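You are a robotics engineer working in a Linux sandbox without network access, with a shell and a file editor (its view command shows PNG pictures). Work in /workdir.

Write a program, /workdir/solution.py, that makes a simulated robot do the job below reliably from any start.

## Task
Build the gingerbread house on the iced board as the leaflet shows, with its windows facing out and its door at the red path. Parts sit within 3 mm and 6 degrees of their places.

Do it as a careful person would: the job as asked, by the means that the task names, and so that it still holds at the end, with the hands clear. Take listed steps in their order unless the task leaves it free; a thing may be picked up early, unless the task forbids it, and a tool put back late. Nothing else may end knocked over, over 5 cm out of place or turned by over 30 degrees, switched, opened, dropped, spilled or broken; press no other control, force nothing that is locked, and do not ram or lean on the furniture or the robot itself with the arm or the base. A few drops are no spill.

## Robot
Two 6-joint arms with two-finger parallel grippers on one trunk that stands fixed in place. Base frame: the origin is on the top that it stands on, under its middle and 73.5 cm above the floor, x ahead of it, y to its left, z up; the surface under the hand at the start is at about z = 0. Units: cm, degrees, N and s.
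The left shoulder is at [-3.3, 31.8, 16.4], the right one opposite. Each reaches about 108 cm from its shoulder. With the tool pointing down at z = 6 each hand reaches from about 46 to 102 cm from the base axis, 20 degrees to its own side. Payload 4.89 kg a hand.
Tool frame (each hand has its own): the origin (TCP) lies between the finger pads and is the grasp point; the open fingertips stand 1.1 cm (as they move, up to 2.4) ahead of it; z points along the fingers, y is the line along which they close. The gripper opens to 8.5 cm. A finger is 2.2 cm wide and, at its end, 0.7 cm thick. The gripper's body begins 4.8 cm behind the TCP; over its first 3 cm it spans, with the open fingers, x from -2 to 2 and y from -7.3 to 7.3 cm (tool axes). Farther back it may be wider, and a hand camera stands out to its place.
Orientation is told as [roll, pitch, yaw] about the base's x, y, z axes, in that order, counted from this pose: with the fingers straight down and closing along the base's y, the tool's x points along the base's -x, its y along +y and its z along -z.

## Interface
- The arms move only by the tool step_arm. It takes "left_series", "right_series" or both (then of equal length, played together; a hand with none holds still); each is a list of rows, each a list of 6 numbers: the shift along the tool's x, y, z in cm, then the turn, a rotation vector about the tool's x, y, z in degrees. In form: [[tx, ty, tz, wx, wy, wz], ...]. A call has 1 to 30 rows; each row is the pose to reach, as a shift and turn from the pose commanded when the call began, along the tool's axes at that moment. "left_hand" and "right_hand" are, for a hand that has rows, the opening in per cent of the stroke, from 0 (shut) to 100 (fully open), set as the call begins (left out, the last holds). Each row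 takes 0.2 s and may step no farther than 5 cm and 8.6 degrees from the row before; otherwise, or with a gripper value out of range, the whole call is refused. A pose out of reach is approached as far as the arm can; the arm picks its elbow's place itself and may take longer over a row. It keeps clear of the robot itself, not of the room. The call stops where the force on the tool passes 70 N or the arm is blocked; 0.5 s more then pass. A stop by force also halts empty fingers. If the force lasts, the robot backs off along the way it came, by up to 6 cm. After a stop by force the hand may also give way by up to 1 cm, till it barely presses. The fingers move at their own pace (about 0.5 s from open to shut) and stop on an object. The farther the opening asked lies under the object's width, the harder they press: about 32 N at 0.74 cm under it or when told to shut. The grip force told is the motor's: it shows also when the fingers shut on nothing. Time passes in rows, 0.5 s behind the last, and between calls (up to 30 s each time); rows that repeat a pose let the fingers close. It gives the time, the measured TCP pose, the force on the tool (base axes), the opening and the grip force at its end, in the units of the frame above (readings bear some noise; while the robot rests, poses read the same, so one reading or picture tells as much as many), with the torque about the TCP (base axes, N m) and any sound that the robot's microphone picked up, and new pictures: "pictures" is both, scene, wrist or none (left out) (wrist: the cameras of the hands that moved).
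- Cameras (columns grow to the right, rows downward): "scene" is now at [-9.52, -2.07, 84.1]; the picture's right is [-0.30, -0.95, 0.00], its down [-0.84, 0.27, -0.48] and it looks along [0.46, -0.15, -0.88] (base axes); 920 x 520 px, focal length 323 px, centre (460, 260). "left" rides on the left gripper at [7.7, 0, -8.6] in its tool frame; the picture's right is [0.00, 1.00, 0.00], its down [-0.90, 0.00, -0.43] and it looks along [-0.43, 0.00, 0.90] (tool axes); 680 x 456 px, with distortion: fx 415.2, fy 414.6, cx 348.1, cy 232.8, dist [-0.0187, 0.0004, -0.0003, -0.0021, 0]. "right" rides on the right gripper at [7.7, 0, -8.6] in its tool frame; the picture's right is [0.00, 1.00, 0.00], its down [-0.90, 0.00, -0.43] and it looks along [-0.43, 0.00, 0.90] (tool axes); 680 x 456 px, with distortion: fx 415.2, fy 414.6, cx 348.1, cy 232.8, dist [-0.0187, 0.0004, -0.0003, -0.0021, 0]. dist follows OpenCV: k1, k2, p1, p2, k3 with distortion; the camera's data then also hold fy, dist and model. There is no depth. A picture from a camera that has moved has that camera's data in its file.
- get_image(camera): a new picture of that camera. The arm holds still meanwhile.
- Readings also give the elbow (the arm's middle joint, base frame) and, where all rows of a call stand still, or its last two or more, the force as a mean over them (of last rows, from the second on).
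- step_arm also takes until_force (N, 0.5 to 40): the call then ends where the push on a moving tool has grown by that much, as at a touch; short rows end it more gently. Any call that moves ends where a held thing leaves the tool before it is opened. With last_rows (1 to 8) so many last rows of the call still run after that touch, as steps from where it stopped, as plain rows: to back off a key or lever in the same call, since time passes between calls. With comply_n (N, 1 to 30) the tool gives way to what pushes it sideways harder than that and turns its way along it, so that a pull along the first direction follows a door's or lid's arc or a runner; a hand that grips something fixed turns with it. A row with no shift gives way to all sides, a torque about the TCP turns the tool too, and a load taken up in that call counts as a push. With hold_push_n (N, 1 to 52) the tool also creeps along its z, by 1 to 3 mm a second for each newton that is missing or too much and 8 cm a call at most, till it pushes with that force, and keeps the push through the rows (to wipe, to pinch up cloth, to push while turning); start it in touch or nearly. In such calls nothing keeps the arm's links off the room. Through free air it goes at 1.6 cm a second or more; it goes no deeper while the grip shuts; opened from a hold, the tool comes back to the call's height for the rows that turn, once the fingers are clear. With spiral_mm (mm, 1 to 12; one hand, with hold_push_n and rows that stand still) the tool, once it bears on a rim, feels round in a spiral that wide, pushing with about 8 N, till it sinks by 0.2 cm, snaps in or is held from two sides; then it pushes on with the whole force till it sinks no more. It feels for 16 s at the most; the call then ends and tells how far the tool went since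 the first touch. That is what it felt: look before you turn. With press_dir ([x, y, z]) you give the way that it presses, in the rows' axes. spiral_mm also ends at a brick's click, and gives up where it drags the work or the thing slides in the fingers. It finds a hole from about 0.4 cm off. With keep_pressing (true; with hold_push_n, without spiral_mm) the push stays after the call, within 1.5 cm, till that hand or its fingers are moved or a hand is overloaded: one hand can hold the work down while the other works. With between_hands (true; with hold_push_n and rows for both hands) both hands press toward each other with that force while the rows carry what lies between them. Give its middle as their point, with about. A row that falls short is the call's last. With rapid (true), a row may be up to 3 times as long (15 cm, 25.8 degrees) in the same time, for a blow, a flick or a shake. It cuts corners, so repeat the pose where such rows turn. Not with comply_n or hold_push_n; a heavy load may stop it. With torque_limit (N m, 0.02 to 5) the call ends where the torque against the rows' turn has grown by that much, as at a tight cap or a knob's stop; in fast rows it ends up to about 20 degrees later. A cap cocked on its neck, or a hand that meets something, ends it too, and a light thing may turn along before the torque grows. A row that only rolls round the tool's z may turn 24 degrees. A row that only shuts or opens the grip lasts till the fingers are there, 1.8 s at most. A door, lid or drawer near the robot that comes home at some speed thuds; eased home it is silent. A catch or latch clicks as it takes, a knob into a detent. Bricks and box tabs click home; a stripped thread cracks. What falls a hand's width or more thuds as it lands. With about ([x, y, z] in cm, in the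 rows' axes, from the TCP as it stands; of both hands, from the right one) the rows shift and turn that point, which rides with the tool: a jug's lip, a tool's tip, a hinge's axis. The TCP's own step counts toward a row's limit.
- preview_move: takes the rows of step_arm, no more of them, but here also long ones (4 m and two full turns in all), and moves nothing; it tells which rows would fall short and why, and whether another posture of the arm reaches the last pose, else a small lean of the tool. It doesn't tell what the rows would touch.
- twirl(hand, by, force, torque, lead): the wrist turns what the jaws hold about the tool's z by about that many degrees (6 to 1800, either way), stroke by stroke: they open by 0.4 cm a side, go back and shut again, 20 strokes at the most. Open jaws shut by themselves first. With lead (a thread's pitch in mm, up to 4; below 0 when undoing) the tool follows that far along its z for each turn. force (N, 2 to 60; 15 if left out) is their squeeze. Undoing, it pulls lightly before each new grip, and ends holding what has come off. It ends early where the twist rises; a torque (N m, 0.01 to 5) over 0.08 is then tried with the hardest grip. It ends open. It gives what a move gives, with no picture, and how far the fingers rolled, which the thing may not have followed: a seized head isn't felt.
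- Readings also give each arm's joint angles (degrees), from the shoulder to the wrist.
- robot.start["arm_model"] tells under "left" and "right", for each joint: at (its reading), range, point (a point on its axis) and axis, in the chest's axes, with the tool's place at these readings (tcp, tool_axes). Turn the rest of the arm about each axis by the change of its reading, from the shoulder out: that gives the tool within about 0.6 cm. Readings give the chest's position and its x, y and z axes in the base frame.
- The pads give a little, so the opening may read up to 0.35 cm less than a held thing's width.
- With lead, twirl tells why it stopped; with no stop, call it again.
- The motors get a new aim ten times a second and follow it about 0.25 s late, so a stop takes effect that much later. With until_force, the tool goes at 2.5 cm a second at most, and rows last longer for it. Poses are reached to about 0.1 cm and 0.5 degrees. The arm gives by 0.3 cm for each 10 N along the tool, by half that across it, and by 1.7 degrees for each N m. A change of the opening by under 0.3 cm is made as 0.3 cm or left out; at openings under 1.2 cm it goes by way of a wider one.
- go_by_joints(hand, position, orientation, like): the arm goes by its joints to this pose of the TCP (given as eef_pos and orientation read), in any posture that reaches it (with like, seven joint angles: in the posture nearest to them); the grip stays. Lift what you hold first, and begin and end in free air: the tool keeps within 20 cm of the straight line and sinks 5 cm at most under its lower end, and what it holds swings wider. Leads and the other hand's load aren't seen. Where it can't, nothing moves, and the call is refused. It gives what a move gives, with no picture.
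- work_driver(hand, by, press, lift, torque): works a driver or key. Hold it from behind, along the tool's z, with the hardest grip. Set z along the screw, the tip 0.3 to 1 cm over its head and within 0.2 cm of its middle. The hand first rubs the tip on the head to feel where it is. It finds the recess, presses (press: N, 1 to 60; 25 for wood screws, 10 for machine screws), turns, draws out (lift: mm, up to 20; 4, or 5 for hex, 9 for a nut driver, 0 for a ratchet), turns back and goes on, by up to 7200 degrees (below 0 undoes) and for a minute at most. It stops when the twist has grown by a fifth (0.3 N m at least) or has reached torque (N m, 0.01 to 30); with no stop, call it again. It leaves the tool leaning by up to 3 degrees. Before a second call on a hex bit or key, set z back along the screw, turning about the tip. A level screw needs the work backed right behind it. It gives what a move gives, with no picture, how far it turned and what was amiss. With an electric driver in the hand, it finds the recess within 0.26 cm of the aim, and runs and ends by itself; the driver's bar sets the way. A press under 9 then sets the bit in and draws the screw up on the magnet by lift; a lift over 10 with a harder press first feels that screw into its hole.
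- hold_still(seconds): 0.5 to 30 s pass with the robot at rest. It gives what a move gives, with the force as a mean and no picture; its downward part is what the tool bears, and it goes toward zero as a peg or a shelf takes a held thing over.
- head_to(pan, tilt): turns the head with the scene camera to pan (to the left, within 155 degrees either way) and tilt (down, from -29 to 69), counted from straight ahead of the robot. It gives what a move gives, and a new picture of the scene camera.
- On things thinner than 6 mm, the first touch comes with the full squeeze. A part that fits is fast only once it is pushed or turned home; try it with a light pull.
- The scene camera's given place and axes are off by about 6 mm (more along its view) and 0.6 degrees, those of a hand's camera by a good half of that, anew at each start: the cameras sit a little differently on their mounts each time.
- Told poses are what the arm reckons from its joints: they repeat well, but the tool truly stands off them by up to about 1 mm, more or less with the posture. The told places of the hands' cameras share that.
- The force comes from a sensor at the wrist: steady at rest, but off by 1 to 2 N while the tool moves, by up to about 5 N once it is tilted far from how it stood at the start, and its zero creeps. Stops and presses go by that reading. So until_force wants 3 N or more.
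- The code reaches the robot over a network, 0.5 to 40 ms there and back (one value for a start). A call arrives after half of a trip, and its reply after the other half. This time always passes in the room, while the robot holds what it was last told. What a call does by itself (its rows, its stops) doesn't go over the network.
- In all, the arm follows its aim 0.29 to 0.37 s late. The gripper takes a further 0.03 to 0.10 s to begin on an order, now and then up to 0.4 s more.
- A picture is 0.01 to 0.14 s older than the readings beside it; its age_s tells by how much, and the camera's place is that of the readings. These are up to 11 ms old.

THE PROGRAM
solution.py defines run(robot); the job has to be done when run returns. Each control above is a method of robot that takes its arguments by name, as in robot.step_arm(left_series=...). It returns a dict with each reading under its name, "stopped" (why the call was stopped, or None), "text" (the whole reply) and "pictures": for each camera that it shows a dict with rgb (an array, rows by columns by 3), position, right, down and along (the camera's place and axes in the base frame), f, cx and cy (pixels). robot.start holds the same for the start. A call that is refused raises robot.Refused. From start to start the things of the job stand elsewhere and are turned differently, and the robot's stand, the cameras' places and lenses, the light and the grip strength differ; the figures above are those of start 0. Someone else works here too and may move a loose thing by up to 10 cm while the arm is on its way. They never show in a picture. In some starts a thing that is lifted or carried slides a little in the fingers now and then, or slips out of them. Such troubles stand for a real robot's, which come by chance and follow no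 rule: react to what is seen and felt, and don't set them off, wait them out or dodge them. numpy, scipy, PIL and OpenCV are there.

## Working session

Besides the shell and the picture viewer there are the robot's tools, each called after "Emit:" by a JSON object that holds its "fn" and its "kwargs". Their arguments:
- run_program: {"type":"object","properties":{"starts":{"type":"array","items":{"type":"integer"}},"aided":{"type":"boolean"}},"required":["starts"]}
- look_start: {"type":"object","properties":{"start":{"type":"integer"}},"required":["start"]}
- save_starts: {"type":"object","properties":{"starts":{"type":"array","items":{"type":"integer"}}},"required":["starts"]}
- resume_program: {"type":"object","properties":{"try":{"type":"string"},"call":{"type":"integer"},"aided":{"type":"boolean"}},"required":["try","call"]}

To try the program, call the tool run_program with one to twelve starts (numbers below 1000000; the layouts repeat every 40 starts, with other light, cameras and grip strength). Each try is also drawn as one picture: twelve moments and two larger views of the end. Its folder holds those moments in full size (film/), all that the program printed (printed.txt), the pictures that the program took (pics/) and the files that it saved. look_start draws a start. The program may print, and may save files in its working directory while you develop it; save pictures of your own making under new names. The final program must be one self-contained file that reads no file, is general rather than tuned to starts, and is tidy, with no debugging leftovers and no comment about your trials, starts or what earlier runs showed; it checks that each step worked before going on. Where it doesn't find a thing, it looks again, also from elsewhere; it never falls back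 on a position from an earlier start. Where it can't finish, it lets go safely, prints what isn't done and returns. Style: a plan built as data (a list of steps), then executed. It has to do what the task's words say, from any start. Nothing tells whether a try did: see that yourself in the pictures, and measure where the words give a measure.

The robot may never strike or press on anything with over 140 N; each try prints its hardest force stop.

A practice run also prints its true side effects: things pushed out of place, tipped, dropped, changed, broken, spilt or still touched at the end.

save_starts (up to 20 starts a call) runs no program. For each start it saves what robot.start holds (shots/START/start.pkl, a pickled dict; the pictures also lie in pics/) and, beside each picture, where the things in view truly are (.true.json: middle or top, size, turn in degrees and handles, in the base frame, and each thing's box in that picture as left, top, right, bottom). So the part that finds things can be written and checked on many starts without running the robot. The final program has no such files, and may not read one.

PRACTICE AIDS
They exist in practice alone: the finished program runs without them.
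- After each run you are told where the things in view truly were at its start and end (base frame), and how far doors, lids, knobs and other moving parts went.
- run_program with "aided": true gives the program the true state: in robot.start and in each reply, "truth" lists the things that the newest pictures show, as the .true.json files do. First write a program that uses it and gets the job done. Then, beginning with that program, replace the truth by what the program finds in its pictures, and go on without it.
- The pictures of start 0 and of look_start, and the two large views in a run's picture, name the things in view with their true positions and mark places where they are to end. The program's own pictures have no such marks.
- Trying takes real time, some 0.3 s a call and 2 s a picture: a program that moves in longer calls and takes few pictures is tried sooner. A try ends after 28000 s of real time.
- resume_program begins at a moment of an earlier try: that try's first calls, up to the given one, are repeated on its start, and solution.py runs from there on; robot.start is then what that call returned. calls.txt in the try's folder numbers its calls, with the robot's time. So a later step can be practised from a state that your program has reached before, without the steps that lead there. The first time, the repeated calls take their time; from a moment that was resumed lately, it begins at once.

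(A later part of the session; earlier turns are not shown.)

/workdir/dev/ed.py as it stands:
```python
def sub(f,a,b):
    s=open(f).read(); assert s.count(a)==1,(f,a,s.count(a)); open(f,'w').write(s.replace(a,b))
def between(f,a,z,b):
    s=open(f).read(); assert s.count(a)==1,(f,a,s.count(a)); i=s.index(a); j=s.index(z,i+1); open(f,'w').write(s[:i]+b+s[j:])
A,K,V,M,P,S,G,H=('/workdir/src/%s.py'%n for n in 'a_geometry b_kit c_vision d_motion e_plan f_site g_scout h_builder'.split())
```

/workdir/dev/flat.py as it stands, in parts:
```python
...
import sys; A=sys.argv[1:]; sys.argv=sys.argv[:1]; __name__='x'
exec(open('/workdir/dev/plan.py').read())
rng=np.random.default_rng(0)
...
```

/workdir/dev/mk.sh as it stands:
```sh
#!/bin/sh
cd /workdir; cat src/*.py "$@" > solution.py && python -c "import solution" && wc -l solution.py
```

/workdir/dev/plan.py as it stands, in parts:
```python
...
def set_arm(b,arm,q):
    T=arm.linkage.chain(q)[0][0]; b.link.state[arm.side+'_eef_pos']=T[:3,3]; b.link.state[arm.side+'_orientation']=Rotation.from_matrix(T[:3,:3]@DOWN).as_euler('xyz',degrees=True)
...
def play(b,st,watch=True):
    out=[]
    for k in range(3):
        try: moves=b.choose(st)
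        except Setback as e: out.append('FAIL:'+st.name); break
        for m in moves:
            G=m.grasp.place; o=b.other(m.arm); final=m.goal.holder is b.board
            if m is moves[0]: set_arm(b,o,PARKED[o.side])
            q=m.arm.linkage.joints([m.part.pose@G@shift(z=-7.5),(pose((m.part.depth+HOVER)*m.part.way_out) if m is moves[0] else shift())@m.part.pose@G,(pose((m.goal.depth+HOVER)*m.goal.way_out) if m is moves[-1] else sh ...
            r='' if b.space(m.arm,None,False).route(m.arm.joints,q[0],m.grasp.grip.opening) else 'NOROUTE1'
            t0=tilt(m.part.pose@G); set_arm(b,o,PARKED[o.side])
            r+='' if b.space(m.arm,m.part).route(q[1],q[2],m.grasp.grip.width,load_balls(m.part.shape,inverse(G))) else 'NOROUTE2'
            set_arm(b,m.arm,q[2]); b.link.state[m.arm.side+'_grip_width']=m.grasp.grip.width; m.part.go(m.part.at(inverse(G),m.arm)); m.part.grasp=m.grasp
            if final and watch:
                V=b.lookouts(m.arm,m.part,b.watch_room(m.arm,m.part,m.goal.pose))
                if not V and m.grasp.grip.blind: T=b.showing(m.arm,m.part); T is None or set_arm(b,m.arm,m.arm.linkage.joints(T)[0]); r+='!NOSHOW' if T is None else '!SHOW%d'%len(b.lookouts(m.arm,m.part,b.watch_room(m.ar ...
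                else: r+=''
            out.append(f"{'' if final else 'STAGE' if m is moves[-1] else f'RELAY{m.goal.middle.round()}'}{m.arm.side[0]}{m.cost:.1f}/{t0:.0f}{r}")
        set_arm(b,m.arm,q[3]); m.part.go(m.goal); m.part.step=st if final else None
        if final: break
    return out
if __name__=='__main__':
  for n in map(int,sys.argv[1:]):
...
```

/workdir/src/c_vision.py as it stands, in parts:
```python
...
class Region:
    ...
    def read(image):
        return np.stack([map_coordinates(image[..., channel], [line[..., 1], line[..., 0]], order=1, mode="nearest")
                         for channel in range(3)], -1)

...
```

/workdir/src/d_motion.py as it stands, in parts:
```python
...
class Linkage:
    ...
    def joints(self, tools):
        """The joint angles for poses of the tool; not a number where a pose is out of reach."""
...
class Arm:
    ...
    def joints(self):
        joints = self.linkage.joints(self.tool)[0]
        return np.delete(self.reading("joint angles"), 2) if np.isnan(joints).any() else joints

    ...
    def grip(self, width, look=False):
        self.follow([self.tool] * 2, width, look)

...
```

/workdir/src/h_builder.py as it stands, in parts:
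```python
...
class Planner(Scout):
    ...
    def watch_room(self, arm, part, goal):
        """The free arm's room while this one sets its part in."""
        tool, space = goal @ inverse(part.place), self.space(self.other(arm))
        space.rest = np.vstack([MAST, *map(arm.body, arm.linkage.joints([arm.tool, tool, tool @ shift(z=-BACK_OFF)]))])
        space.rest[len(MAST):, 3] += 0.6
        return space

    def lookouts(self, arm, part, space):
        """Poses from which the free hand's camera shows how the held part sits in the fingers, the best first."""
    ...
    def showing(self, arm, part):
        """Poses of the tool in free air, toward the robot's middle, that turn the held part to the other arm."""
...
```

```bash
cd /workdir && sed -n 1,420p src/h_builder.py
```

```text
# ------------------------------------------------------------------ planning

BACK_OFF = 7.5                      # from a grasp to where the hand looks at it
HOVER = 3.0                         # from a seat's mouth to where the part waits over it
FRONT = np.array([34, 0, 0])        # both arms get there with ease


@dataclass
class Move:
    """One way to carry a part to a new place."""
    cost: float
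    part: Thing
    arm: Arm
    grasp: Grasp
    goal: Thing


class Planner(Scout):
    """Chooses the arm, the grasp and the place for each move."""

    def __init__(self, robot):
        super().__init__(robot)
        self.failures = Counter()       # of each (arm, grasp)

    def options(self, part, spot, grasps):
        """The cost of each (arm, grasp) that can take the part from this spot or leave it there."""
        found = {}
        for arm in self.arms:
            space = self.space(arm, part)
            for grip, group in groupby(grasps, lambda grasp: grasp.grip) if arm.calibrated or not spot.depth else ():
                group = list(group)
                tools = spot.pose @ np.array([grasp.place for grasp in group])
                gaps, home = np.full(len(tools), 9.0), arm.linkage.joints(tools)
                stations = [(tools @ shift(z=-back), grip.opening) for back in np.linspace(0, BACK_OFF, 4)]
                stations += [(pose(out * spot.way_out) @ tools, grip.width) for out in np.linspace(0, spot.depth + HOVER, 4)]
                for poses, width in stations:
                    good = gaps > 0
                    if good.any():
                        joints = arm.linkage.joints(poses)
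                        gaps[good] = np.minimum(gaps[good], space.gap(joints[good], width))
                        gaps[~(np.abs(joints - home).max(1) < 40)] = -1
                costs = np.interp(gaps, (0, 0.3, 1), (5, 2, 0)) + np.maximum(0, 45 - home[:, 2]) / 15
                found.update({(arm, grasp): cost + grasp.cost / 2 + self.failures[arm, grasp]
                              for grasp, cost, gap in zip(group, costs, gaps) if gap > 0})
        return found

    def carry(self, part, takes, goal, leaves):
        """The cheapest way for one hand to bring the part to the goal, as a list of one move; empty if there is none."""
        moves = []
        for arm, grasp in takes.keys() & leaves.keys():
            first, last = arm.linkage.joints([part.pose @ grasp.place, goal.pose @ grasp.place])
            effort = self.effort(arm, first) + np.abs(last - first).max() / 200
            moves.append(Move(takes[arm, grasp] + leaves[arm, grasp] + effort, part, arm, grasp, goal))
        return sorted(moves, key=lambda move: move.cost)[:1]

    def relay(self, part, takes, goal, leaves, tries=20):
        """Two moves by which one hand lifts the part and the other takes it over; empty if there are none."""
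        def hand(grasp):
            stations = np.array([grasp.place @ shift(z=-back) for back in (0, 2.5, 5)])
            return carried(stations, hand_balls(grasp.grip.opening)).reshape(1, -1, 4)

        pairs = sorted(((takes[first] + leaves[second], first, second) for first, second in product(takes, leaves)
                        if first[0] is not second[0]), key=lambda pair: pair[0])
        gaps = [ball_gap(hand(first[1]), hand(second[1]))[0] for _, first, second in pairs[:1500]]
        pairs = sorted(((cost + 2 * max(0, 2.5 - gap), first, second) for (cost, first, second), gap in zip(pairs, gaps)
                        if gap > 1), key=lambda pair: pair[0])
        for cost, first, second in pairs[:2 * tries:2]:
            place = self.meeting(part, first, second)
            if place is not None:
                return [Move(cost, part, *first, part.at(place)), Move(0, part, *second, goal)]
        return []

    def round_trip(self, part, takes, goal, leaves):
        """Three moves by which the part goes to the other hand and comes back in a better grasp; else empty."""
        for between in product(self.arms, part.kind.rescues):
            back = self.relay(part, {between: 0}, goal, leaves, 2) if between[1].grip is FACES else []
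            there = self.relay(part, takes, goal, {between: 0}, 2) if back else []
            if there:
                return there[:1] + back
        return []

    def meeting(self, part, *hands):
        """A low pose of the part, over a clear spot, in which both of these (arm, grasp) can hold it; else None."""
        lean = Rotation.align_vectors([-Z], [sum(grasp.place[:3, 2] for _, grasp in hands) + 1e-3])[0].as_matrix()
        frame = pose(axes=lean) @ pose(-corners(part.shape).mean(0))
        spots = np.array(list(product(range(14, 50, 8), range(-36, 24, 8), (8, 13, 19, 26))))
        places = np.array([pose(spot) @ turn(Z, yaw) @ frame for spot, yaw in product(spots, range(0, 360, 30))])
        gaps = block_gap(carried(places, load_balls(part.shape, np.eye(4))), self.space(hands[0][0], part).blocks) - 1
        for (arm, grasp), back in product(hands, (0, BACK_OFF)):
            places, gaps = places[gaps > 1], gaps[gaps > 1]
            joints = arm.linkage.joints(places @ grasp.place @ shift(z=-back))
            gaps = np.minimum(gaps, self.space(arm, part).gap(joints, grasp.grip.opening))
        places, gaps = places[gaps > 1], gaps[gaps > 1]
        for place in places[np.argsort(places[:, 2, 3] - 2 * np.minimum(gaps, 3))]:
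            first, second = (arm.body(arm.linkage.joints(place @ grasp.place))[None] for arm, grasp in hands)
            links = first.shape[1] - len(hand_balls(0))
            if min(ball_gap(first[:, :links], second), ball_gap(second[:, :links], first))[0] > 3.5:
                taker, grasp = hands[1]
                space = Space(taker.linkage, self.space(taker, part).blocks, np.vstack([MAST, first[0] + [0, 0, 0, 1.3]]))
                ready = taker.linkage.joints(place @ grasp.place @ shift(z=-BACK_OFF))[0]
                if space.route(np.array(PARKED[taker.side], float), ready, grasp.grip.opening, tries=0):
                    return place
        return None

    def clear_spots(self, part):
        """Frames on the table, turned every way, with room for the part; those between it and the board first."""
        spots = Region(self.site.bench, (-8, -36), (52, 10)).grid(3)
        points = np.c_[spots, np.zeros(len(spots))][:, None]
        reach = np.linalg.norm(corners(part.shape), axis=1).max()
        blocks = [(low - 9 * Z, high + 9 * Z, frame, 1) for low, high, frame, _ in self.space(self.arms[0], part).blocks]
        robot = np.vstack([self.space(arm).rest for arm in self.arms])
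        spots = spots[(block_gap(points + [0, 0, 8, 0], blocks) > min(reach + 1.5, 8.5))
                      & (ball_gap(points, robot) > reach + 6) & (spots[:, 0] > 12)]
        order = np.argsort(np.linalg.norm(spots - (part.middle + self.board.middle) / 2, axis=1))
        return [place for spot in spots[order][:45:3] for place in turns(pose(spot), 45)]

    def stops(self, part):
        """Where the part could be set down on its way: in a rack, or lying as it came."""
        if part.kind.rest is None:
            return self.site.slots(part)
        return [part.at(spot @ part.kind.rest) for spot in self.clear_spots(part)]

    def anywhere(self, part):
        """Where the held part could be let go just over the table: as it hangs, or with the fingers straight down."""
        spots, hand = [], hand_balls(part.grasp.grip.width)
        for tool in (pose(axes=DOWN), part.holder.tool):
            place, balls = tool @ part.place, carried(tool[None], hand)[0]
            points = apply(place, corners(part.shape))
            foot = np.r_[points.mean(0)[:2], min(points[:, 2].min(), (balls[:, 2] - balls[:, 3]).min() - 0.15)]
            spots += [replace(part.at(spot @ pose(-foot) @ place), askew=True) for spot in self.clear_spots(part)]
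        return spots

    def by_stop(self, way, part, takes, ends):
        """A way to a stop from which the part can be carried on to one of the ends, with the cost of both legs."""
        grasps, plans = part.kind.grasps + part.kind.rescues, []
        for stop in self.stops(part) if takes else ():
            there = self.options(part, stop, grasps)
            onward = [cost + there[hand] for _, leaves in ends for hand, cost in leaves.items() if hand in there]
            moves = way(part, takes, stop, there) if onward else []
            if moves:
                plans.append([replace(moves[0], cost=moves[0].cost + min(onward)), *moves[1:]])
            if len(plans) == (5 if way == self.carry else 1):
                break
        return plans

    def moves(self, step, parts):
        """The moves that bring one of the parts into this step's seat, or else to a stop from which that can be done."""
        kind, best = step.kind, (np.inf, [])
        takes = {part: self.options(part, part, kind.grasps + kind.rescues) for part in parts}
        ends = {part: [(seat, self.options(part, seat, kind.grasps)) for seat in self.site.seats(step)] for part in parts}
        for risk, way, stop in ((0, self.carry, False), (4, self.carry, True), (9, self.relay, False),
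                                (13, self.relay, True), (20, self.round_trip, False)):
            for part in parts if best[0] > risk + 2 else ():
                plans = (self.by_stop(way, part, takes[part], ends[part]) if stop
                         else [way(part, takes[part], *end) for end in ends[part]])
                best = min([best] + [(risk + moves[0].cost, moves) for moves in plans if moves], key=lambda plan: plan[0])
        return best[1]

    def choose(self, step):
        """The next moves for this step; a part that lies askew is taken first, if it can be."""
        parts = [part for part in self.site.all(step.kind.shape) if part.step is None]
        for askew in (True, False):
            moves = self.moves(step, [part for part in parts if part.askew == askew])
            if moves:
                return moves
        for part in parts:
            part.lost = part.askew          # it may not lie as it seemed to
        raise Setback(f"found no way to reach the {step.kind.name}")

    def leeway(self, arm, part, spot):
        """The least room round the hand as it leaves the part there, as that truly sits in the fingers."""
        tools = [spot.pose @ inverse(part.place) @ shift(z=-back) for back in np.linspace(0, BACK_OFF, 4)]
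        return self.space(arm, part).gap(arm.linkage.joints(tools), part.grasp.grip.opening).min()

    def watch_room(self, arm, part, goal):
        """The free arm's room while this one sets its part in."""
        tool, space = goal @ inverse(part.place), self.space(self.other(arm))
        space.rest = np.vstack([MAST, *map(arm.body, arm.linkage.joints([arm.tool, tool, tool @ shift(z=-BACK_OFF)]))])
        space.rest[len(MAST):, 3] += 0.6
        return space

    def lookouts(self, arm, part, space):
        """Poses from which the free hand's camera shows how the held part sits in the fingers, the best first."""
        watcher = self.other(arm)
        others, pinch, options = self.site.scene(part) + arm.cover(), arm.tool @ shift(z=PINCH), []
        known = np.eye(3) + 0.1 * insight(arm.view_from(arm.tool), part.shape, part.pose, pinch, self.site.scene(part))
        for distance in (22, 30, 40):
            for effort, view in self.views(watcher, [part.middle - Z], distance, (-15, -30, -45), space):
                gain = insight(watcher.view_from(view), part.shape, part.pose, pinch, others)
                doubt = np.linalg.eigvalsh(known + gain)[0] ** -0.5
                if gain.trace() > 2 and doubt < 0.55:
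                    options.append((doubt + 0.02 * effort, view))
        return [view for _, view in sorted(options, key=lambda option: option[0])]

    def showing(self, arm, part):
        """Poses of the tool in free air, toward the robot's middle, that turn the held part to the other arm."""
        inward = unit((FRONT - part.middle) * [1, 1, 0])
        tools = np.array([pose(part.middle + 16 * Z + way * inward) @ turn(Z, yaw) @ pose(-part.middle) @ arm.tool
                          for way, yaw in product((12, 20, 28, 36), range(-120, 121, 15))])
        joints = arm.linkage.joints(tools)
        free = self.space(arm, part).gap(joints, arm.width, load_balls(part.shape, part.place)) > 2
        toward = unit((self.other(arm).linkage.shoulder - tools[:, :3, 3]) * [1, 1, 0])
        marks = np.abs((tools[:, :3, 1] * toward).sum(1)) - span(joints - arm.joints) / 200
        return tools[free][np.argsort(-marks[free])]


# ------------------------------------------------------------------ building

NUDGES = [(0, 0), (0, 0), (0.12, 0), (-0.12, 0), (0, 0.12), (0, -0.12), (0.25, 0), (-0.25, 0), (0.4, 0), (-0.4, 0),
          (0, 0.25), (0, -0.25)]   # along the pads and across them, from try to try
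GOES = 12                           # at one step, before giving up
TOUCH = 3.5                         # the force that counts as a touch


class Builder(Planner):
    """Takes parts and sets them in."""

    def sight(self, picture, part):
        """Brings the part's pose up to date; tells whether the picture shows it."""
        if isinstance(part.holder, Arm):
            picture.cover = picture.cover + part.holder.cover()
            self.gauge(part.holder, part, [picture])
        elif part.askew:
            part.pictures = part.pictures[-4:] + [picture]
            place, _ = self.site.measure(part.pictures, part, (0.2, 0.2, 0.2, 2, 2, 2), (0.3, 0.8))
            part.put(place)
            part.lost = self.site.measure([picture], part, (0.1, 0.1, 0.1, 1, 1, 1), (0.25,))[1] < 0.25
            return not part.lost
        elif part.holder is not None:
            if not self.site.refind(picture, part.holder):
                self.relocate(part.holder)
                return False
            place, share = self.site.measure([picture], part, (0.15, 0.05, 0.02, 0.4, 0.1, 0.4), (0.25,))
            if share > 0.42:
                part.put(place)
        elif not self.site.refind(picture, part):
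            self.relocate(part)
            return False
        return True

    def close_in(self, arm, part, grasp):
        """Brings the open fingers round the part, looking again at each stage; False if it has moved."""
        picture = self.travel(arm, part.pose @ grasp.place @ shift(z=-BACK_OFF), grasp.grip.opening)
        for back, leeway, pace in ((3.6, 1.5, 1.0), (0, 0.3, 0.3), (0, 0.4, 0.2)):
            before, last = part.pose, pace < 0.3
            if not self.sight(picture, part) or (part.offset(before) > (leeway, 12)).any():
                return False
            if self.space(arm, part).gap(arm.linkage.joints(part.pose @ grasp.place), grasp.grip.opening)[0] < -0.3:
                return False
            if not arm.follow(arm.line(part.pose @ grasp.place @ shift(z=-back), pace), look=not last, until_force=4):
                arm.back_off(5)
                part.lost = part.askew
                raise Setback(f"the hand touched something on its way to the {part.kind.name}")
            picture = None if last else arm.picture()
        return True

    def take(self, arm, part, grasp):
        """Grips the part and lifts it, or takes it over from the other hand; False if it has moved."""
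        grip, giver = grasp.grip, part.holder
        if not self.close_in(arm, part, grasp):
            return False
        for squeeze in grip.squeezes:
            arm.grip(max(grip.width + 0.4, 1.3))
            arm.grip(grip.width - squeeze)
            if arm.reading("finger_force") >= grip.hold:
                break
        else:
            self.let_go(arm, grip)
            part.lost = not isinstance(giver, Arm)
            raise Setback(f"the fingers found no hold on the {part.kind.name}")
        off = to_row(inverse(arm.tool) @ part.pose @ grasp.place) * grip.play
        lift = (part.depth + HOVER) * part.way_out
        before = part.grasp
        part.go(part.at(from_row(off) @ inverse(grasp.place), arm))
        part.grasp = grasp
        if isinstance(giver, Arm):
            self.let_go(giver, before.grip)
        else:
            arm.follow(arm.line(pose(lift) @ arm.tool, 0.6))
        self.check_hold(arm, part)
        return True

    def check_hold(self, arm, part):
        if not arm.holds(part.grasp.grip):
            raise Setback(f"the {part.kind.name} slipped out of the fingers")

    def gauge(self, arm, part, pictures, least=0.0, most=np.inf):
        """Follows any slide of the held part in the fingers that the pictures show to be within these bounds."""
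        pinch, others = arm.tool @ shift(z=PINCH), self.site.scene(part)
        pinch = pinch @ turn(Y, np.degrees(np.arctan2(-pinch[2, 0], -pinch[2, 2])))         # its z points downhill
        if part.shape is TREE:
            place, share = trace(TREE, pictures, part.pose, pinch, (0.21, 0, 1.51, 0, 14, 0), others, 1.0)
        elif part.shape is LOLLIPOP:        # it turns every way between the pads
            place, _ = trace(LOLLIPOP, pictures, part.pose, pinch, (0.7, 0, 1.6, 0, 14, 0), others)
            (place, share), least = self.site.stick(pictures, part, place), 0
        else:
            place, share = fit_held(part.shape, pictures, part.pose, pinch, part.grasp.grip, others)
        moved = apply(place, corners(part.shape)) - apply(part.pose, corners(part.shape))
        if share > 0.45 and least < np.linalg.norm(moved, axis=1).max() < most:
            part.put(place)

    def post_watcher(self, arm, part, goal):
        """Brings the free hand to where it sees the held part; gives that arm, or None if it cannot."""
        watcher, space = self.other(arm), self.watch_room(arm, part, goal)
        for view in self.lookouts(arm, part, space)[:9:2]:
            with suppress(Setback):
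                watcher.trail = self.drive(watcher, watcher.linkage.joints(view)[0], STROKE, True, space)
                return watcher
        return None

    def show(self, arm, part, seat):
        """Holds the part out where the other hand's camera can tell how it sits in the fingers, and brings it back."""
        for tool in self.showing(arm, part)[:9:4]:
            self.travel(arm, tool)
            watcher = self.post_watcher(arm, part, part.pose)
            if watcher is not None:
                self.gauge(arm, part, self.pictures(arm, watcher, seat.holder), 0.2)
                break
        self.hover(arm, part, seat)

    def pictures(self, arm, watcher, holder):
        """What the watching hand's camera shows, if there is one, and the working hand's."""
        if watcher is None:
            return [arm.picture()]
        picture = watcher.picture()
        picture.cover = picture.cover + arm.cover()
        return [self.site.aligned(picture, holder), arm.picture()]

    def let_go(self, arm, grip):
        """Opens the fingers by stages, so that the part is not jolted, and draws the hand back."""
        for width in (grip.width - 0.2, grip.width + 0.15) if grip is CANDY else ():
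            arm.grip(width)
        arm.grip(min(grip.width + 1.4, STROKE))
        arm.back_off(BACK_OFF)

    def lower(self, arm, part, goal, way, heights):
        """Lowers the part through these heights over the goal, up to a touch; gives the height that is left."""
        if not arm.follow([pose(height * way) @ goal @ inverse(part.place) for height in heights], until_force=TOUCH):
            self.check_hold(arm, part)
            arm.follow([pose(0.12 * way) @ arm.tool] * 2)
        return (part.pose[:3, 3] - goal[:3, 3]) @ way

    def lay_down(self, arm, part, spot):
        self.travel(arm, shift(z=HOVER) @ spot.pose @ inverse(part.place))
        self.check_hold(arm, part)
        self.lower(arm, part, spot.pose, Z, creep(0.0))
        part.go(spot)
        part.lost = spot.askew or part.shape is LOLLIPOP          # that may roll
        self.let_go(arm, part.grasp.grip)

    def hover(self, arm, part, seat):
        """Brings the part over its seat, and makes sure where that is."""
        for _ in range(3):
            before = seat.pose
            picture = self.travel(arm, before @ shift(z=seat.depth + HOVER) @ inverse(part.place))
            self.check_hold(arm, part)
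            if self.site.refind(picture, seat.holder) and apart(before, seat.pose)[0] < 0.6:
                return
        raise Setback(f"the {part.kind.name}'s seat is out of sight")

    def plumb(self, arm, part, seat, across):
        """Feels how low the held part hangs, by setting it on the rim beside its seat."""
        rim = max((part.at(pose(side * across) @ seat.pose @ shift(z=seat.depth)) for side in (0.7, -0.7)),
                  key=partial(self.leeway, arm, part)).pose
        self.poise(arm, part, rim, HOVER)
        left = self.lower(arm, part, rim, seat.way_out, np.linspace(HOVER, 0.1, 29))
        part.put(pose((0.1 - left) * seat.way_out) @ part.pose)
        self.poise(arm, part, rim, HOVER)

    def set_in(self, arm, part, seat):
        """Sets the held part into its seat on the board or in a rack, feeling for the way in; gives pictures of it."""
        self.hover(arm, part, seat)
        watcher, grip, plumbed = self.post_watcher(arm, part, seat.pose), part.grasp.grip, False
        heights, blind = creep(seat.depth), grip.blind and watcher is None
        along = unit(np.cross(arm.tool[:3, 1], seat.way_out))
        across, height = np.cross(along, seat.way_out), heights[0]
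        for attempt, nudge in enumerate(NUDGES):
            if not blind:
                pictures = self.pictures(arm, watcher, seat.holder)
                self.gauge(arm, part, pictures, 0.2 * (not attempt or not watcher), 1.2 if plumbed else np.inf)
            elif attempt < 2 and not plumbed:
                self.show(arm, part, seat)
            self.check_hold(arm, part)
            if seat.holder is self.board and self.leeway(arm, part, seat) < -0.6:
                self.poise(arm, part, seat.pose, heights[0])
                raise Setback(f"the {part.kind.name} has turned too far in the fingers")
            aim = pose(nudge[0] * along + nudge[1] * across) @ seat.pose
            self.poise(arm, part, aim, height)
            left = self.lower(arm, part, aim, seat.way_out, heights[heights < height])
            self.check_hold(arm, part)
            if left < 0.3 or attempt >= 2 and left < seat.depth - 0.4:
                break
            on_rim, too_high = left > seat.depth - 0.2, left > seat.depth + 0.6
            if attempt == len(NUDGES) - 1 or too_high and plumbed:
                self.poise(arm, part, aim, heights[0])
                raise Setback(f"the {part.kind.name} does not go in")
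            afresh = too_high or attempt == 0 and (on_rim or blind) or on_rim and watcher and part.shape in SMALL
            height = heights[0] if afresh else min(left + 0.45, heights[0])
            self.poise(arm, part, aim, height)
            if too_high:
                self.plumb(arm, part, seat, across)
                plumbed = True
        if grip is CANDY and any(nudge):    # it stands only with its ball right over the hole
            self.poise(arm, part, seat.pose, left)
        part.go(seat)
        self.let_go(arm, grip)
        return self.pictures(arm, watcher, seat.holder)

    def poise(self, arm, part, aim, height):
        arm.follow(arm.line(aim @ shift(z=height) @ inverse(part.place), 0.3))

    def deliver(self, arm, part, goal):
        """Leaves the held part at the goal, and sees whether it sits there."""
        if goal.holder is None:
            self.lay_down(arm, part, goal)
            return
        pictures = self.set_in(arm, part, goal)
        if self.site.sits(pictures, part):
```

```bash
cd /workdir && sed -n 420,500p src/h_builder.py; cat dev/tail.py
```

```text
        if self.site.sits(pictures, part):
            self.note(part, part.pose, pictures)
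        else:
            part.mislay()

    def put_aside(self, arm, part, places):
        """Leaves the held part at the handiest of these places."""
        places = [place for place in places if self.leeway(arm, part, place) > 0.3]
        if places:
            self.deliver(arm, part, min(places[:24], key=lambda place: part.offset(place.pose)[1]))

    def clear_hands(self):
        """Puts back what the hands hold; what has slipped out counts as lost."""
        for arm, part in [(arm, part) for arm in self.arms for part in self.site.on(arm)]:
            for places in (self.stops, self.stops, self.anywhere):
                with suppress(Setback):
                    if part.holder is arm and arm.holds(part.grasp.grip):
                        self.put_aside(arm, part, places(part))
            if part.holder is arm and arm.holds(part.grasp.grip):
                raise Setback(f"found no place to put the {part.kind.name} down")
            if part.holder is arm:
                part.mislay()
                arm.follow(arm.line(shift(z=8) @ arm.tool, 1.0))

    def perform(self, moves):
        for move in moves:
            self.failures[move.arm, move.grasp] += 1
            taken = self.take(move.arm, move.part, move.grasp)
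            if taken and move is moves[-1]:
                self.deliver(move.arm, move.part, move.goal)
            elif taken:
                self.travel(move.arm, move.goal.pose @ inverse(move.part.place))
                self.check_hold(move.arm, move.part)
            self.failures[move.arm, move.grasp] -= 1
            if not taken:
                return

    def do(self, step):
        """Has one go at a step of the plan; after the last one, looks the house over."""
        try:
            self.clear_hands()
            self.prepare()
            if step in self.site.undone()[:1]:
                self.perform(self.choose(step))
            if not self.site.undone():
                self.inspect()
        except Setback as setback:
            print(f"{step.name}: {setback}.")

    def withdraw(self):
        """Empties the hands and moves them clear."""
        for action in [self.clear_hands] + [partial(self.make_room, arm) for arm in self.arms]:
            try:
                action()
            except Setback as setback:
                print(f"While withdrawing: {setback}.")


def creep(depth):
    """Heights by which to lower a part into a seat that deep: slowly at the seat's mouth and near its floor."""
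    heights = [depth + HOVER]
    while heights[-1] > 0:
        slow = abs(heights[-1] - depth) < 0.45 or heights[-1] < 1.1
        heights.append(max(heights[-1] - (0.07 if slow else 0.2), 0))
    return np.array(heights)


def run(robot):
    builder, goes = Builder(robot), Counter()
    while undone := builder.site.undone():
        goes[undone[0]] += 1
        if goes[undone[0]] > GOES:
            print(f"Not done: {', '.join(step.name for step in undone)}.")
            break
        builder.do(undone[0])
    builder.withdraw()


# ---- dev logging
import pickle, time, traceback, io
np.set_printoptions(precision=2, suppress=True, linewidth=200)
LOG, TXT, CALLS, B = [], [], [0], []
NAME = {WALL: 'gingerbread wall', BOARD: 'iced stone board', DOOR_GABLE: 'door gable', WINDOW_GABLE: 'window gable', ROOF: 'gingerbread roof',
        WAFER: 'pink ridge wafer', CHIMNEY: 'red chimney', TREE: 'biscuit tree', LOLLIPOP: 'orange lollipop', LEAFLET: 'gingerbread leaflet',
        PLATE_RACK: 'plate rack', TREE_RACK: 'tree rack'}
STACK = []
def note(*a, loud=False):
    s = f"[{CALLS[0]} {B[0].link.state['clock']:.0f}s] " + ' '.join(str(x) for x in a); TXT.append('  ' * len(STACK) + s)
    if loud: print(s)
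def brief(x):
    if isinstance(x, np.ndarray) and x.shape == (4, 4): return f"<{x[0,3]:.2f},{x[1,3]:.2f},{x[2,3]:.2f} h{heading(x):.1f} t{np.degrees(np.arccos(np.clip(abs(x[2,2]),0,1))):.1f}>"
    if isinstance(x, Thing): return NAME[x.shape].split()[-1] + ('' if x in B[0].site.things else brief(x.pose))
    if isinstance(x, Grasp): return f"grasp{x.grip.width}{brief(x.place)}"
    if isinstance(x, Grip): return ''
    if isinstance(x, Shape): return NAME.get(x, 'whole')
    if isinstance(x, Arm): return x.side
    if isinstance(x, (Kind, Step)): return x.name
    if isinstance(x, Move): return f"Move({x.cost:.2f} {x.arm.side} {brief(x.part)} {brief(x.part.pose)} {brief(x.grasp)} to {brief(x.goal)})"
    if isinstance(x, Fit): return f"Fit({x.values} share {x.share:.2f} n{x.count})"
    if isinstance(x, (Picture, Region)): return ''
    if isinstance(x, (tuple, list)): return '(' + ' '.join(brief(y) for y in x) + ')' if len(x) < 7 else '..'
    if isinstance(x, np.ndarray) and x.size > 8: return '..'
    if isinstance(x, float): return f'{x:.2f}'
    return str(x)
def spy(owner, name, head=True, nargs=9):
    g = globals(); f = g[name] if owner is None else getattr(owner, name)
    def w(*a, **k):
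        args = ' '.join(brief(x) for x in a[0 if owner is None else 1:][:nargs]); t = time.process_time()
        if head: note(name, args)
        STACK.append(name)
        try: r = f(*a, **k)
        except Setback as e:
            STACK.pop()
            if not getattr(e, 'told', 0): e.told = 1; note('SETBACK in', name, e)
            raise
        STACK.pop()
        if r is not None or not head: note(name, '' if head else args, '->', brief(r), f'cpu{time.process_time()-t:.1f}' if time.process_time() - t > 1 else '')
        return r
    g.__setitem__(name, w) if owner is None else setattr(owner, name, w)
for n in ('find_bench', 'calibrate', 'relocate', 'retrieve', 'inspect'): spy(Scout, n)
for n in [k for k in vars(Builder) if callable(getattr(Builder, k)) and k not in ('lower', 'pictures', 'check_hold', 'close_in', 'perform', 'poise', 'put_aside')]: spy(Builder, n)
spy(Builder, 'lower', False); spy(Planner, 'choose', False); spy(Site, 'seek', False, 0)
spy(None, 'identify', False, 2); spy(None, 'fit_held', False, 0); spy(None, 'trace', False, 0); spy(Site, 'sits', False, 2); spy(None, 'fit_views', False, 1); spy(Site, 'measure', False, 2)
_fv = fit_views; _raw = _fv.__closure__[[c for c in _fv.__code__.co_freevars].index('f')].cell_contents
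def fit_views(*a, **k): return (_raw if STACK and STACK[-1] in ('identify', 'fit_held', 'seek', 'measure') else _fv)(*a, **k)
_call = Link.call
def call(self, control, **k):
    r = _call(self, control, **k); CALLS[0] += 1; b = B[0]
    side = 'left' if 'left_series' in k else 'right' if 'right_series' in k else None
    if side and (r['stopped'] or 'out of reach' in r['text'] or 'until_force' in k or side + '_hand' in k and len(k[side + '_series']) <= 2):
        note('  .', side, 'w', r[side + '_grip_width'], 'f', r[side + '_finger_force'], 'F', r[side + '_contact_force'], 'z', r[side + '_eef_pos'][2], (r['stopped'] or '')[:70], 'OUT OF REACH' if 'out of reach' in r['text'] else '')
    for line in r['text'].split('\n'):
        if 'sound' in line.lower() or 'heard' in line.lower(): note('  SOUND', line[:100])
    st = {n: v for n, v in r.items() if n != 'pictures'}
    LOG.append(dict(call=CALLS[0], stack=list(STACK), side=side, args={n: v for n, v in k.items() if 'series' not in n}, state=st,
                    pics={c: {n: (v if n != 'rgb' else cv2.imencode('.png', np.asarray(v))[1]) for n, v in p.items()} for c, p in r['pictures'].items()},
                    mounts={a.side: a.mount for a in b.arms}, tints={a.side: a.table[1] for a in b.arms}, bench=b.site.bench,
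                    things=[(NAME[t.shape], t.pose, t.holder.side if isinstance(t.holder, Arm) else NAME[t.holder.shape] if t.holder else None) for t in b.site.things], lost=[i for i, t in enumerate(b.site.things) if t.lost]))
    if r.get('truth') and side:
        T = r['truth']['things'] if isinstance(r['truth'], dict) else r['truth']
        for part in b.site.on([a for a in b.arms if a.side == side][0]):
            c = corners(part.shape); mid = apply(part.pose, (c.min(0) + c.max(0)) / 2)
            near = [t for t in T if t['name'] == NAME[part.shape]]
            if near:
                t = min(near, key=lambda t: np.linalg.norm(t['centre'] - mid))
                note('  TRUE held off (tool)', (t['centre'] - mid) @ part.holder.tool[:3, :3], 'yaw', t['yaw'], 'tilt', t['tilt'], 'vs', brief(part.pose))
    return r
Link.call = call
def truths():
    T = B[0].link.state.get('truth') or []
    return T['things'] if isinstance(T, dict) else T
def mid_of(part, place=None):
    c = corners(part.shape); return apply(part.pose if place is None else place, (c.min(0) + c.max(0)) / 2)
_note = Scout.note
def noted(self, part, place, pictures):
    _note(self, part, place, pictures); near = [t for t in truths() if t['name'] == NAME[part.shape]]
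    t = min(near, key=lambda t: np.linalg.norm(t['centre'] - mid_of(part, place))) if near else None
    note('NOTED', brief(part), brief(place), part.step.name if part.step else f'askew {part.askew} depth {part.depth}', t and (t['centre'] - mid_of(part, place), t['yaw'], t['tilt']))
Scout.note = noted
def verdict(b):
    if 'truth' not in b.link.state or not b.site.all(BOARD): return
    seen = {}
    for p in range(2):
        b.link.call('head_to', pan=-25 - 10 * p, tilt=58)
        for t in truths(): seen[t['name'], tuple(t['centre'])] = t
    for e in LOG[::-1]:
        T = e['state'].get('truth') or []
        for t in T['things'] if isinstance(T, dict) else T:
            if t['name'] not in [k[0] for k in seen] or t['name'].split()[-1] in ('wall', 'tree') and sum(k[0] == t['name'] for k in seen) < 2 and all(np.linalg.norm(np.subtract(k[1], t['centre'])) > 3 for k in seen if k[0] == t['name']): seen[t['name'], tuple(t['centre'])] = t
    tb = [t for t in seen.values() if 'board' in t['name']][0]; P = shift(*tb['centre'][:2]) @ turn(Z, heading(b.board.pose)); bad = []
    for st in PLAN:
        seat = P @ st.seats[0]; m = mid_of(Thing(st.kind.shape, seat)); c = [t for t in seen.values() if t['name'] == NAME[st.kind.shape]]
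        t = min(c, key=lambda t: np.linalg.norm(t['centre'] - m)); d = np.linalg.norm(t['centre'] - m); dt = abs(t['tilt'] - 40 * (st.kind is ROOFS))
        dy = abs((t['yaw'] - heading(seat) + st.kind.shape.period / 2) % st.kind.shape.period - st.kind.shape.period / 2) * (st.kind is not LOLLIPOPS)
        if d > .3 or dt > 6 or dy > 6: bad.append(f'{st.name} off {d:.2f} tilt {dt} yaw {dy:.0f}')
    print('VERDICT', bad or 'OK'); note('VERDICT', str(bad or 'OK'))
_init = Scout.__init__
def init(self, robot): B[:] = [self]; _init(self, robot)
Scout.__init__ = init
_run = run
def run(robot):
    try: _run(robot); verdict(B[0])
    except Exception as e: print(traceback.format_exc()[-700:] if not isinstance(e, Setback) else '')
    finally:
        print('calls', CALLS[0], 'clock', B[0].link.state['clock'], 'cpu', round(time.process_time()))
        open('trace.txt', 'w').write('\n'.join(TXT)); pickle.dump(LOG, open('log.pkl', 'wb'))
```

```bash
cd /workdir && python - <<'E'
exec(open('/workdir/dev/ed.py').read())
f='/workdir/dev/plan.py'
s=open(f).read()
old=s[s.index("                if not V and m.grasp.grip.blind:"):s.index("                else: r+=''")]
new="""                if not V and m.grasp.grip.blind:
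                    got='!NOSHOW'
                    for i,T in enumerate(b.showing(m.arm,m.part)[:9:4]):
                        set_arm(b,m.arm,m.arm.linkage.joints(T)[0]); L=b.lookouts(m.arm,m.part,b.watch_room(m.arm,m.part,m.part.pose))
                        if L: got='!SHOW%d:%d'%(i,len(L)); break
                    r+=got
"""
open(f,'w').write(s.replace(old,new))
E
dev/mk.sh dev/tail.py; (python dev/plan.py $(seq 0 2 39) > /tmp/p0.txt 2>&1 &) ; (python dev/plan.py $(seq 1 2 39) > /tmp/p1.txt 2>&1 &); sleep 500; cat /tmp/p0.txt /tmp/p1.txt
```

```text
2375 solution.py
0 17s l0.6/0 l2.4/15 l1.2/0 l0.3/0 l0.9/0 r3.1/15 r1.9/0 r1.2/0 r0.3/0 r0.4/0 STAGEr2.1/10 r1.0/50
2 12s l0.8/0 l2.4/15 l0.5/0 l1.0/0 r2.2/0 r2.7/30 l2.9/0 l1.6/0 l0.2/0 r1.2/0 r3.5/30
4 16s l0.7/0 l2.4/15 l1.1/0 l0.3/0 l0.6/0 r2.1/0 r2.2/0 r1.1/0 r0.5/0 r0.5/0 STAGEr1.5/15 r1.0/50
6 11s l0.6/0 l2.4/15 l1.2/0 l0.4/0 l1.0/0 r1.6/0 r2.0/0 - r0.3/0 r0.3/0 -
8 8s l0.7/0 r3.6/15 r1.1/0 r0.4/0 r1.3/0 r3.6/30 l3.3/0 r2.1/0 r0.4/0 r0.4/0 -
10 11s l0.7/0 l2.4/15 l1.1/0 l0.3/0 l0.5/0 l0.7/0 l2.2/0 l1.7/0 l0.4/0 l0.8/0 -
12 19s l0.6/0 l2.4/15 l1.2/0 l0.4/0 l0.8/0 r1.5/0 STAGEl2.6/45 l2.1/0 l0.8/0 l0.9/0 r1.1/0 r5.1/15
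14 11s l0.6/0 l2.4/15 l1.2/0 l0.3/0 l0.8/0 - l1.9/0 r2.2/0 r0.3/0 r0.5/0 r1.1/50
16 13s l0.7/0 l2.4/15 l1.2/0 l0.3/0 l0.7/0 l1.9/15 l3.2/15 l1.0/0 l0.4/0 l0.5/0 r5.7/30
18 17s l0.7/0 l2.4/15 l1.1/0 l0.3/0 l0.7/0 l0.7/0 l2.0/0 l1.1/0 l0.5/0 l0.8/0 STAGEr2.6/5 r1.0/50
20 18s l0.6/0 l2.4/15 l1.1/0 l0.3/0 l0.6/0 l0.9/0 l2.0/0 l1.5/0 l0.6/0 r1.1/0 STAGEr1.4/15 r1.0/50
22 12s l0.7/0 l2.4/15 l1.1/0 l0.3/0 l0.8/0 l1.8/15 l2.2/0 - l0.4/0 l0.8/0 r2.1/50
24 7s l0.7/0 r3.6/15 r1.0/0 r0.4/0 r1.0/0 - l3.5/0 r1.9/0 r0.3/0 r0.4/0!SHOW0:19 -
26 9s l0.6/0 l2.4/15 l1.2/0 l0.3/0 l1.2/0 - l1.7/0 l1.2/0 l0.9/0 r1.1/0 -
28 13s l0.7/0 l2.4/15 l1.1/0 l0.3/0 l0.8/0 l0.7/0 l2.0/0 l2.3/0 l0.8/0 l1.2/0 r2.8/15
30 16s l0.6/0 l2.4/15 l1.1/0 l0.3/0 l1.0/0 - l2.0/0 l1.7/0 l0.5/0 r1.1/0 STAGEr0.6/0 r0.8/50
32 18s l0.7/0 l2.4/15 l1.1/0 l0.3/0 l0.5/0 l0.9/0 l2.0/0 l1.6/0 l0.4/0 l0.8/0 STAGEr4.4/5 r1.1/50
34 12s l0.7/0 l2.4/15 l1.2/0 l0.4/0 l2.4/15 r2.0/15 l2.5/0 l0.8/0 r1.2/0 r0.4/0 r3.4/30
36 13s l0.7/0 l2.4/15 l1.1/0 l0.3/0 l0.6/0 l1.1/0 l1.9/0 l2.6/15 l0.4/0 l0.8/0 r2.6/15
38 14s l0.7/0 l2.4/15 l1.1/0 l0.3/0 l0.9/0 r1.5/0 r2.1/0 l3.4/15 l0.5/0 l0.8/0 r1.7/50
1 12s l0.7/0 l2.4/15 l1.1/0 l0.3/0 l0.5/0 l0.7/0 l2.2/0 l1.5/0 l0.4/0 l0.8/0 -
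3 16s l0.7/0 l2.4/15 l1.1/0 l0.3/0 l0.9/0 l3.3/15 l1.7/0 l1.2/0 l0.5/0 l0.8/0 STAGEr2.9/15 r1.1/50
5 18s l0.7/0 l2.4/15 l1.2/0 l0.3/0 l0.7/0 l1.6/15 l1.8/0 l2.8/15 l0.5/0 l0.8/0 STAGEr7.2/30 r2.0/15
7 9s l0.8/0 r3.5/15 r1.0/0 r0.4/0 r1.2/0 r2.1/15 l5.7/30 l2.8/15 r1.1/0!SHOW0:15 r0.4/0!SHOW0:17 -
9 10s r2.1/15 r2.5/15 r1.0/0 r0.4/0 r1.1/0 r2.0/15 - r1.1/0 r0.3/0 r0.3/0!SHOW0:10 STAGEr1.2/5 r1.1/50
11 13s l1.1/0 l2.1/15 l0.9/0 l0.5/0 l1.7/15 l0.6/0 l1.6/0 l1.4/0 l1.0/0 r1.2/0 r3.7/30
13 13s l0.7/0 l2.4/15 l1.2/0 l0.3/0 l1.0/0 l3.2/15 l2.2/0 l1.2/0 l0.5/0 l0.8/0 r2.6/15
15 11s l0.6/0 l2.4/15 l1.2/0 l0.3/0 l0.9/0 l1.8/15 l2.1/0 r1.9/0 r0.3/0 r0.4/0 -
17 12s l0.6/0 l2.4/15 l1.1/0 l0.3/0 l0.4/0 l0.8/0 - l1.3/0 l0.5/0 l0.8/0 r4.8/30
19 11s l0.6/0 l2.4/15 l1.2/0 l0.3/0 l1.7/15 - l2.0/0 l1.6/0 l1.0/0 r1.1/0 r1.7/15
21 8s l0.7/0 l2.4/15 l1.3/0 l0.4/0 r1.7/0 - l2.8/0 l1.5/0 r1.2/0 r0.9/0 -
23 13s l0.6/0 l2.4/15 l1.1/0 l0.3/0 l0.9/0 l0.9/0 l2.1/0 l2.3/15 l0.4/0 l0.8/0 r1.8/50
25 12s l0.7/0 l2.4/15 l1.2/0 l0.4/0 l0.6/0 r3.2/15 r2.0/0 - r0.3/0 r0.4/0 r1.1/50
27 10s l0.6/0 l2.4/15 l1.2/0 l0.3/0 r1.9/0 - r1.9/0 l2.6/0 r1.3/0 r1.2/0 r1.6/15
29 11s l0.7/0 r3.6/15 r1.0/0 r0.4/0 r1.3/0 r3.6/30 - l2.9/15 r1.1/0 r0.4/0 STAGEr0.3/5 r1.0/50
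31 10s r2.1/15 r3.9/15 r1.0/0 r0.4/0 r1.3/0 r2.2/15 STAGEr7.4/60 r2.0/0 r1.3/0 r0.3/0 r0.3/0!SHOW0:13 r1.1/50!SHOW0:1
33 13s l0.7/0 l2.4/15 l1.2/0 l0.4/0 l0.8/0 r1.4/0 l2.9/0 l1.2/0 r1.2/0 r0.5/0 r3.2/15
35 12s l0.6/0 l2.4/15 l1.1/0 l0.3/0 l0.6/0 l1.0/0 l2.2/0 l1.4/0 l0.6/0 r1.1/0 -
37 13s l0.7/0 l2.4/15 l1.2/0 l0.3/0 l0.7/0 l1.0/0 l2.1/0 - l0.5/0 l0.8/0 r3.6/15
39 9s l0.7/0 r3.5/15 r1.1/0 r0.3/0 r1.8/15 - l3.1/0 r2.3/0 r0.3/0 r0.4/0!SHOW0:19 r1.0/50
```

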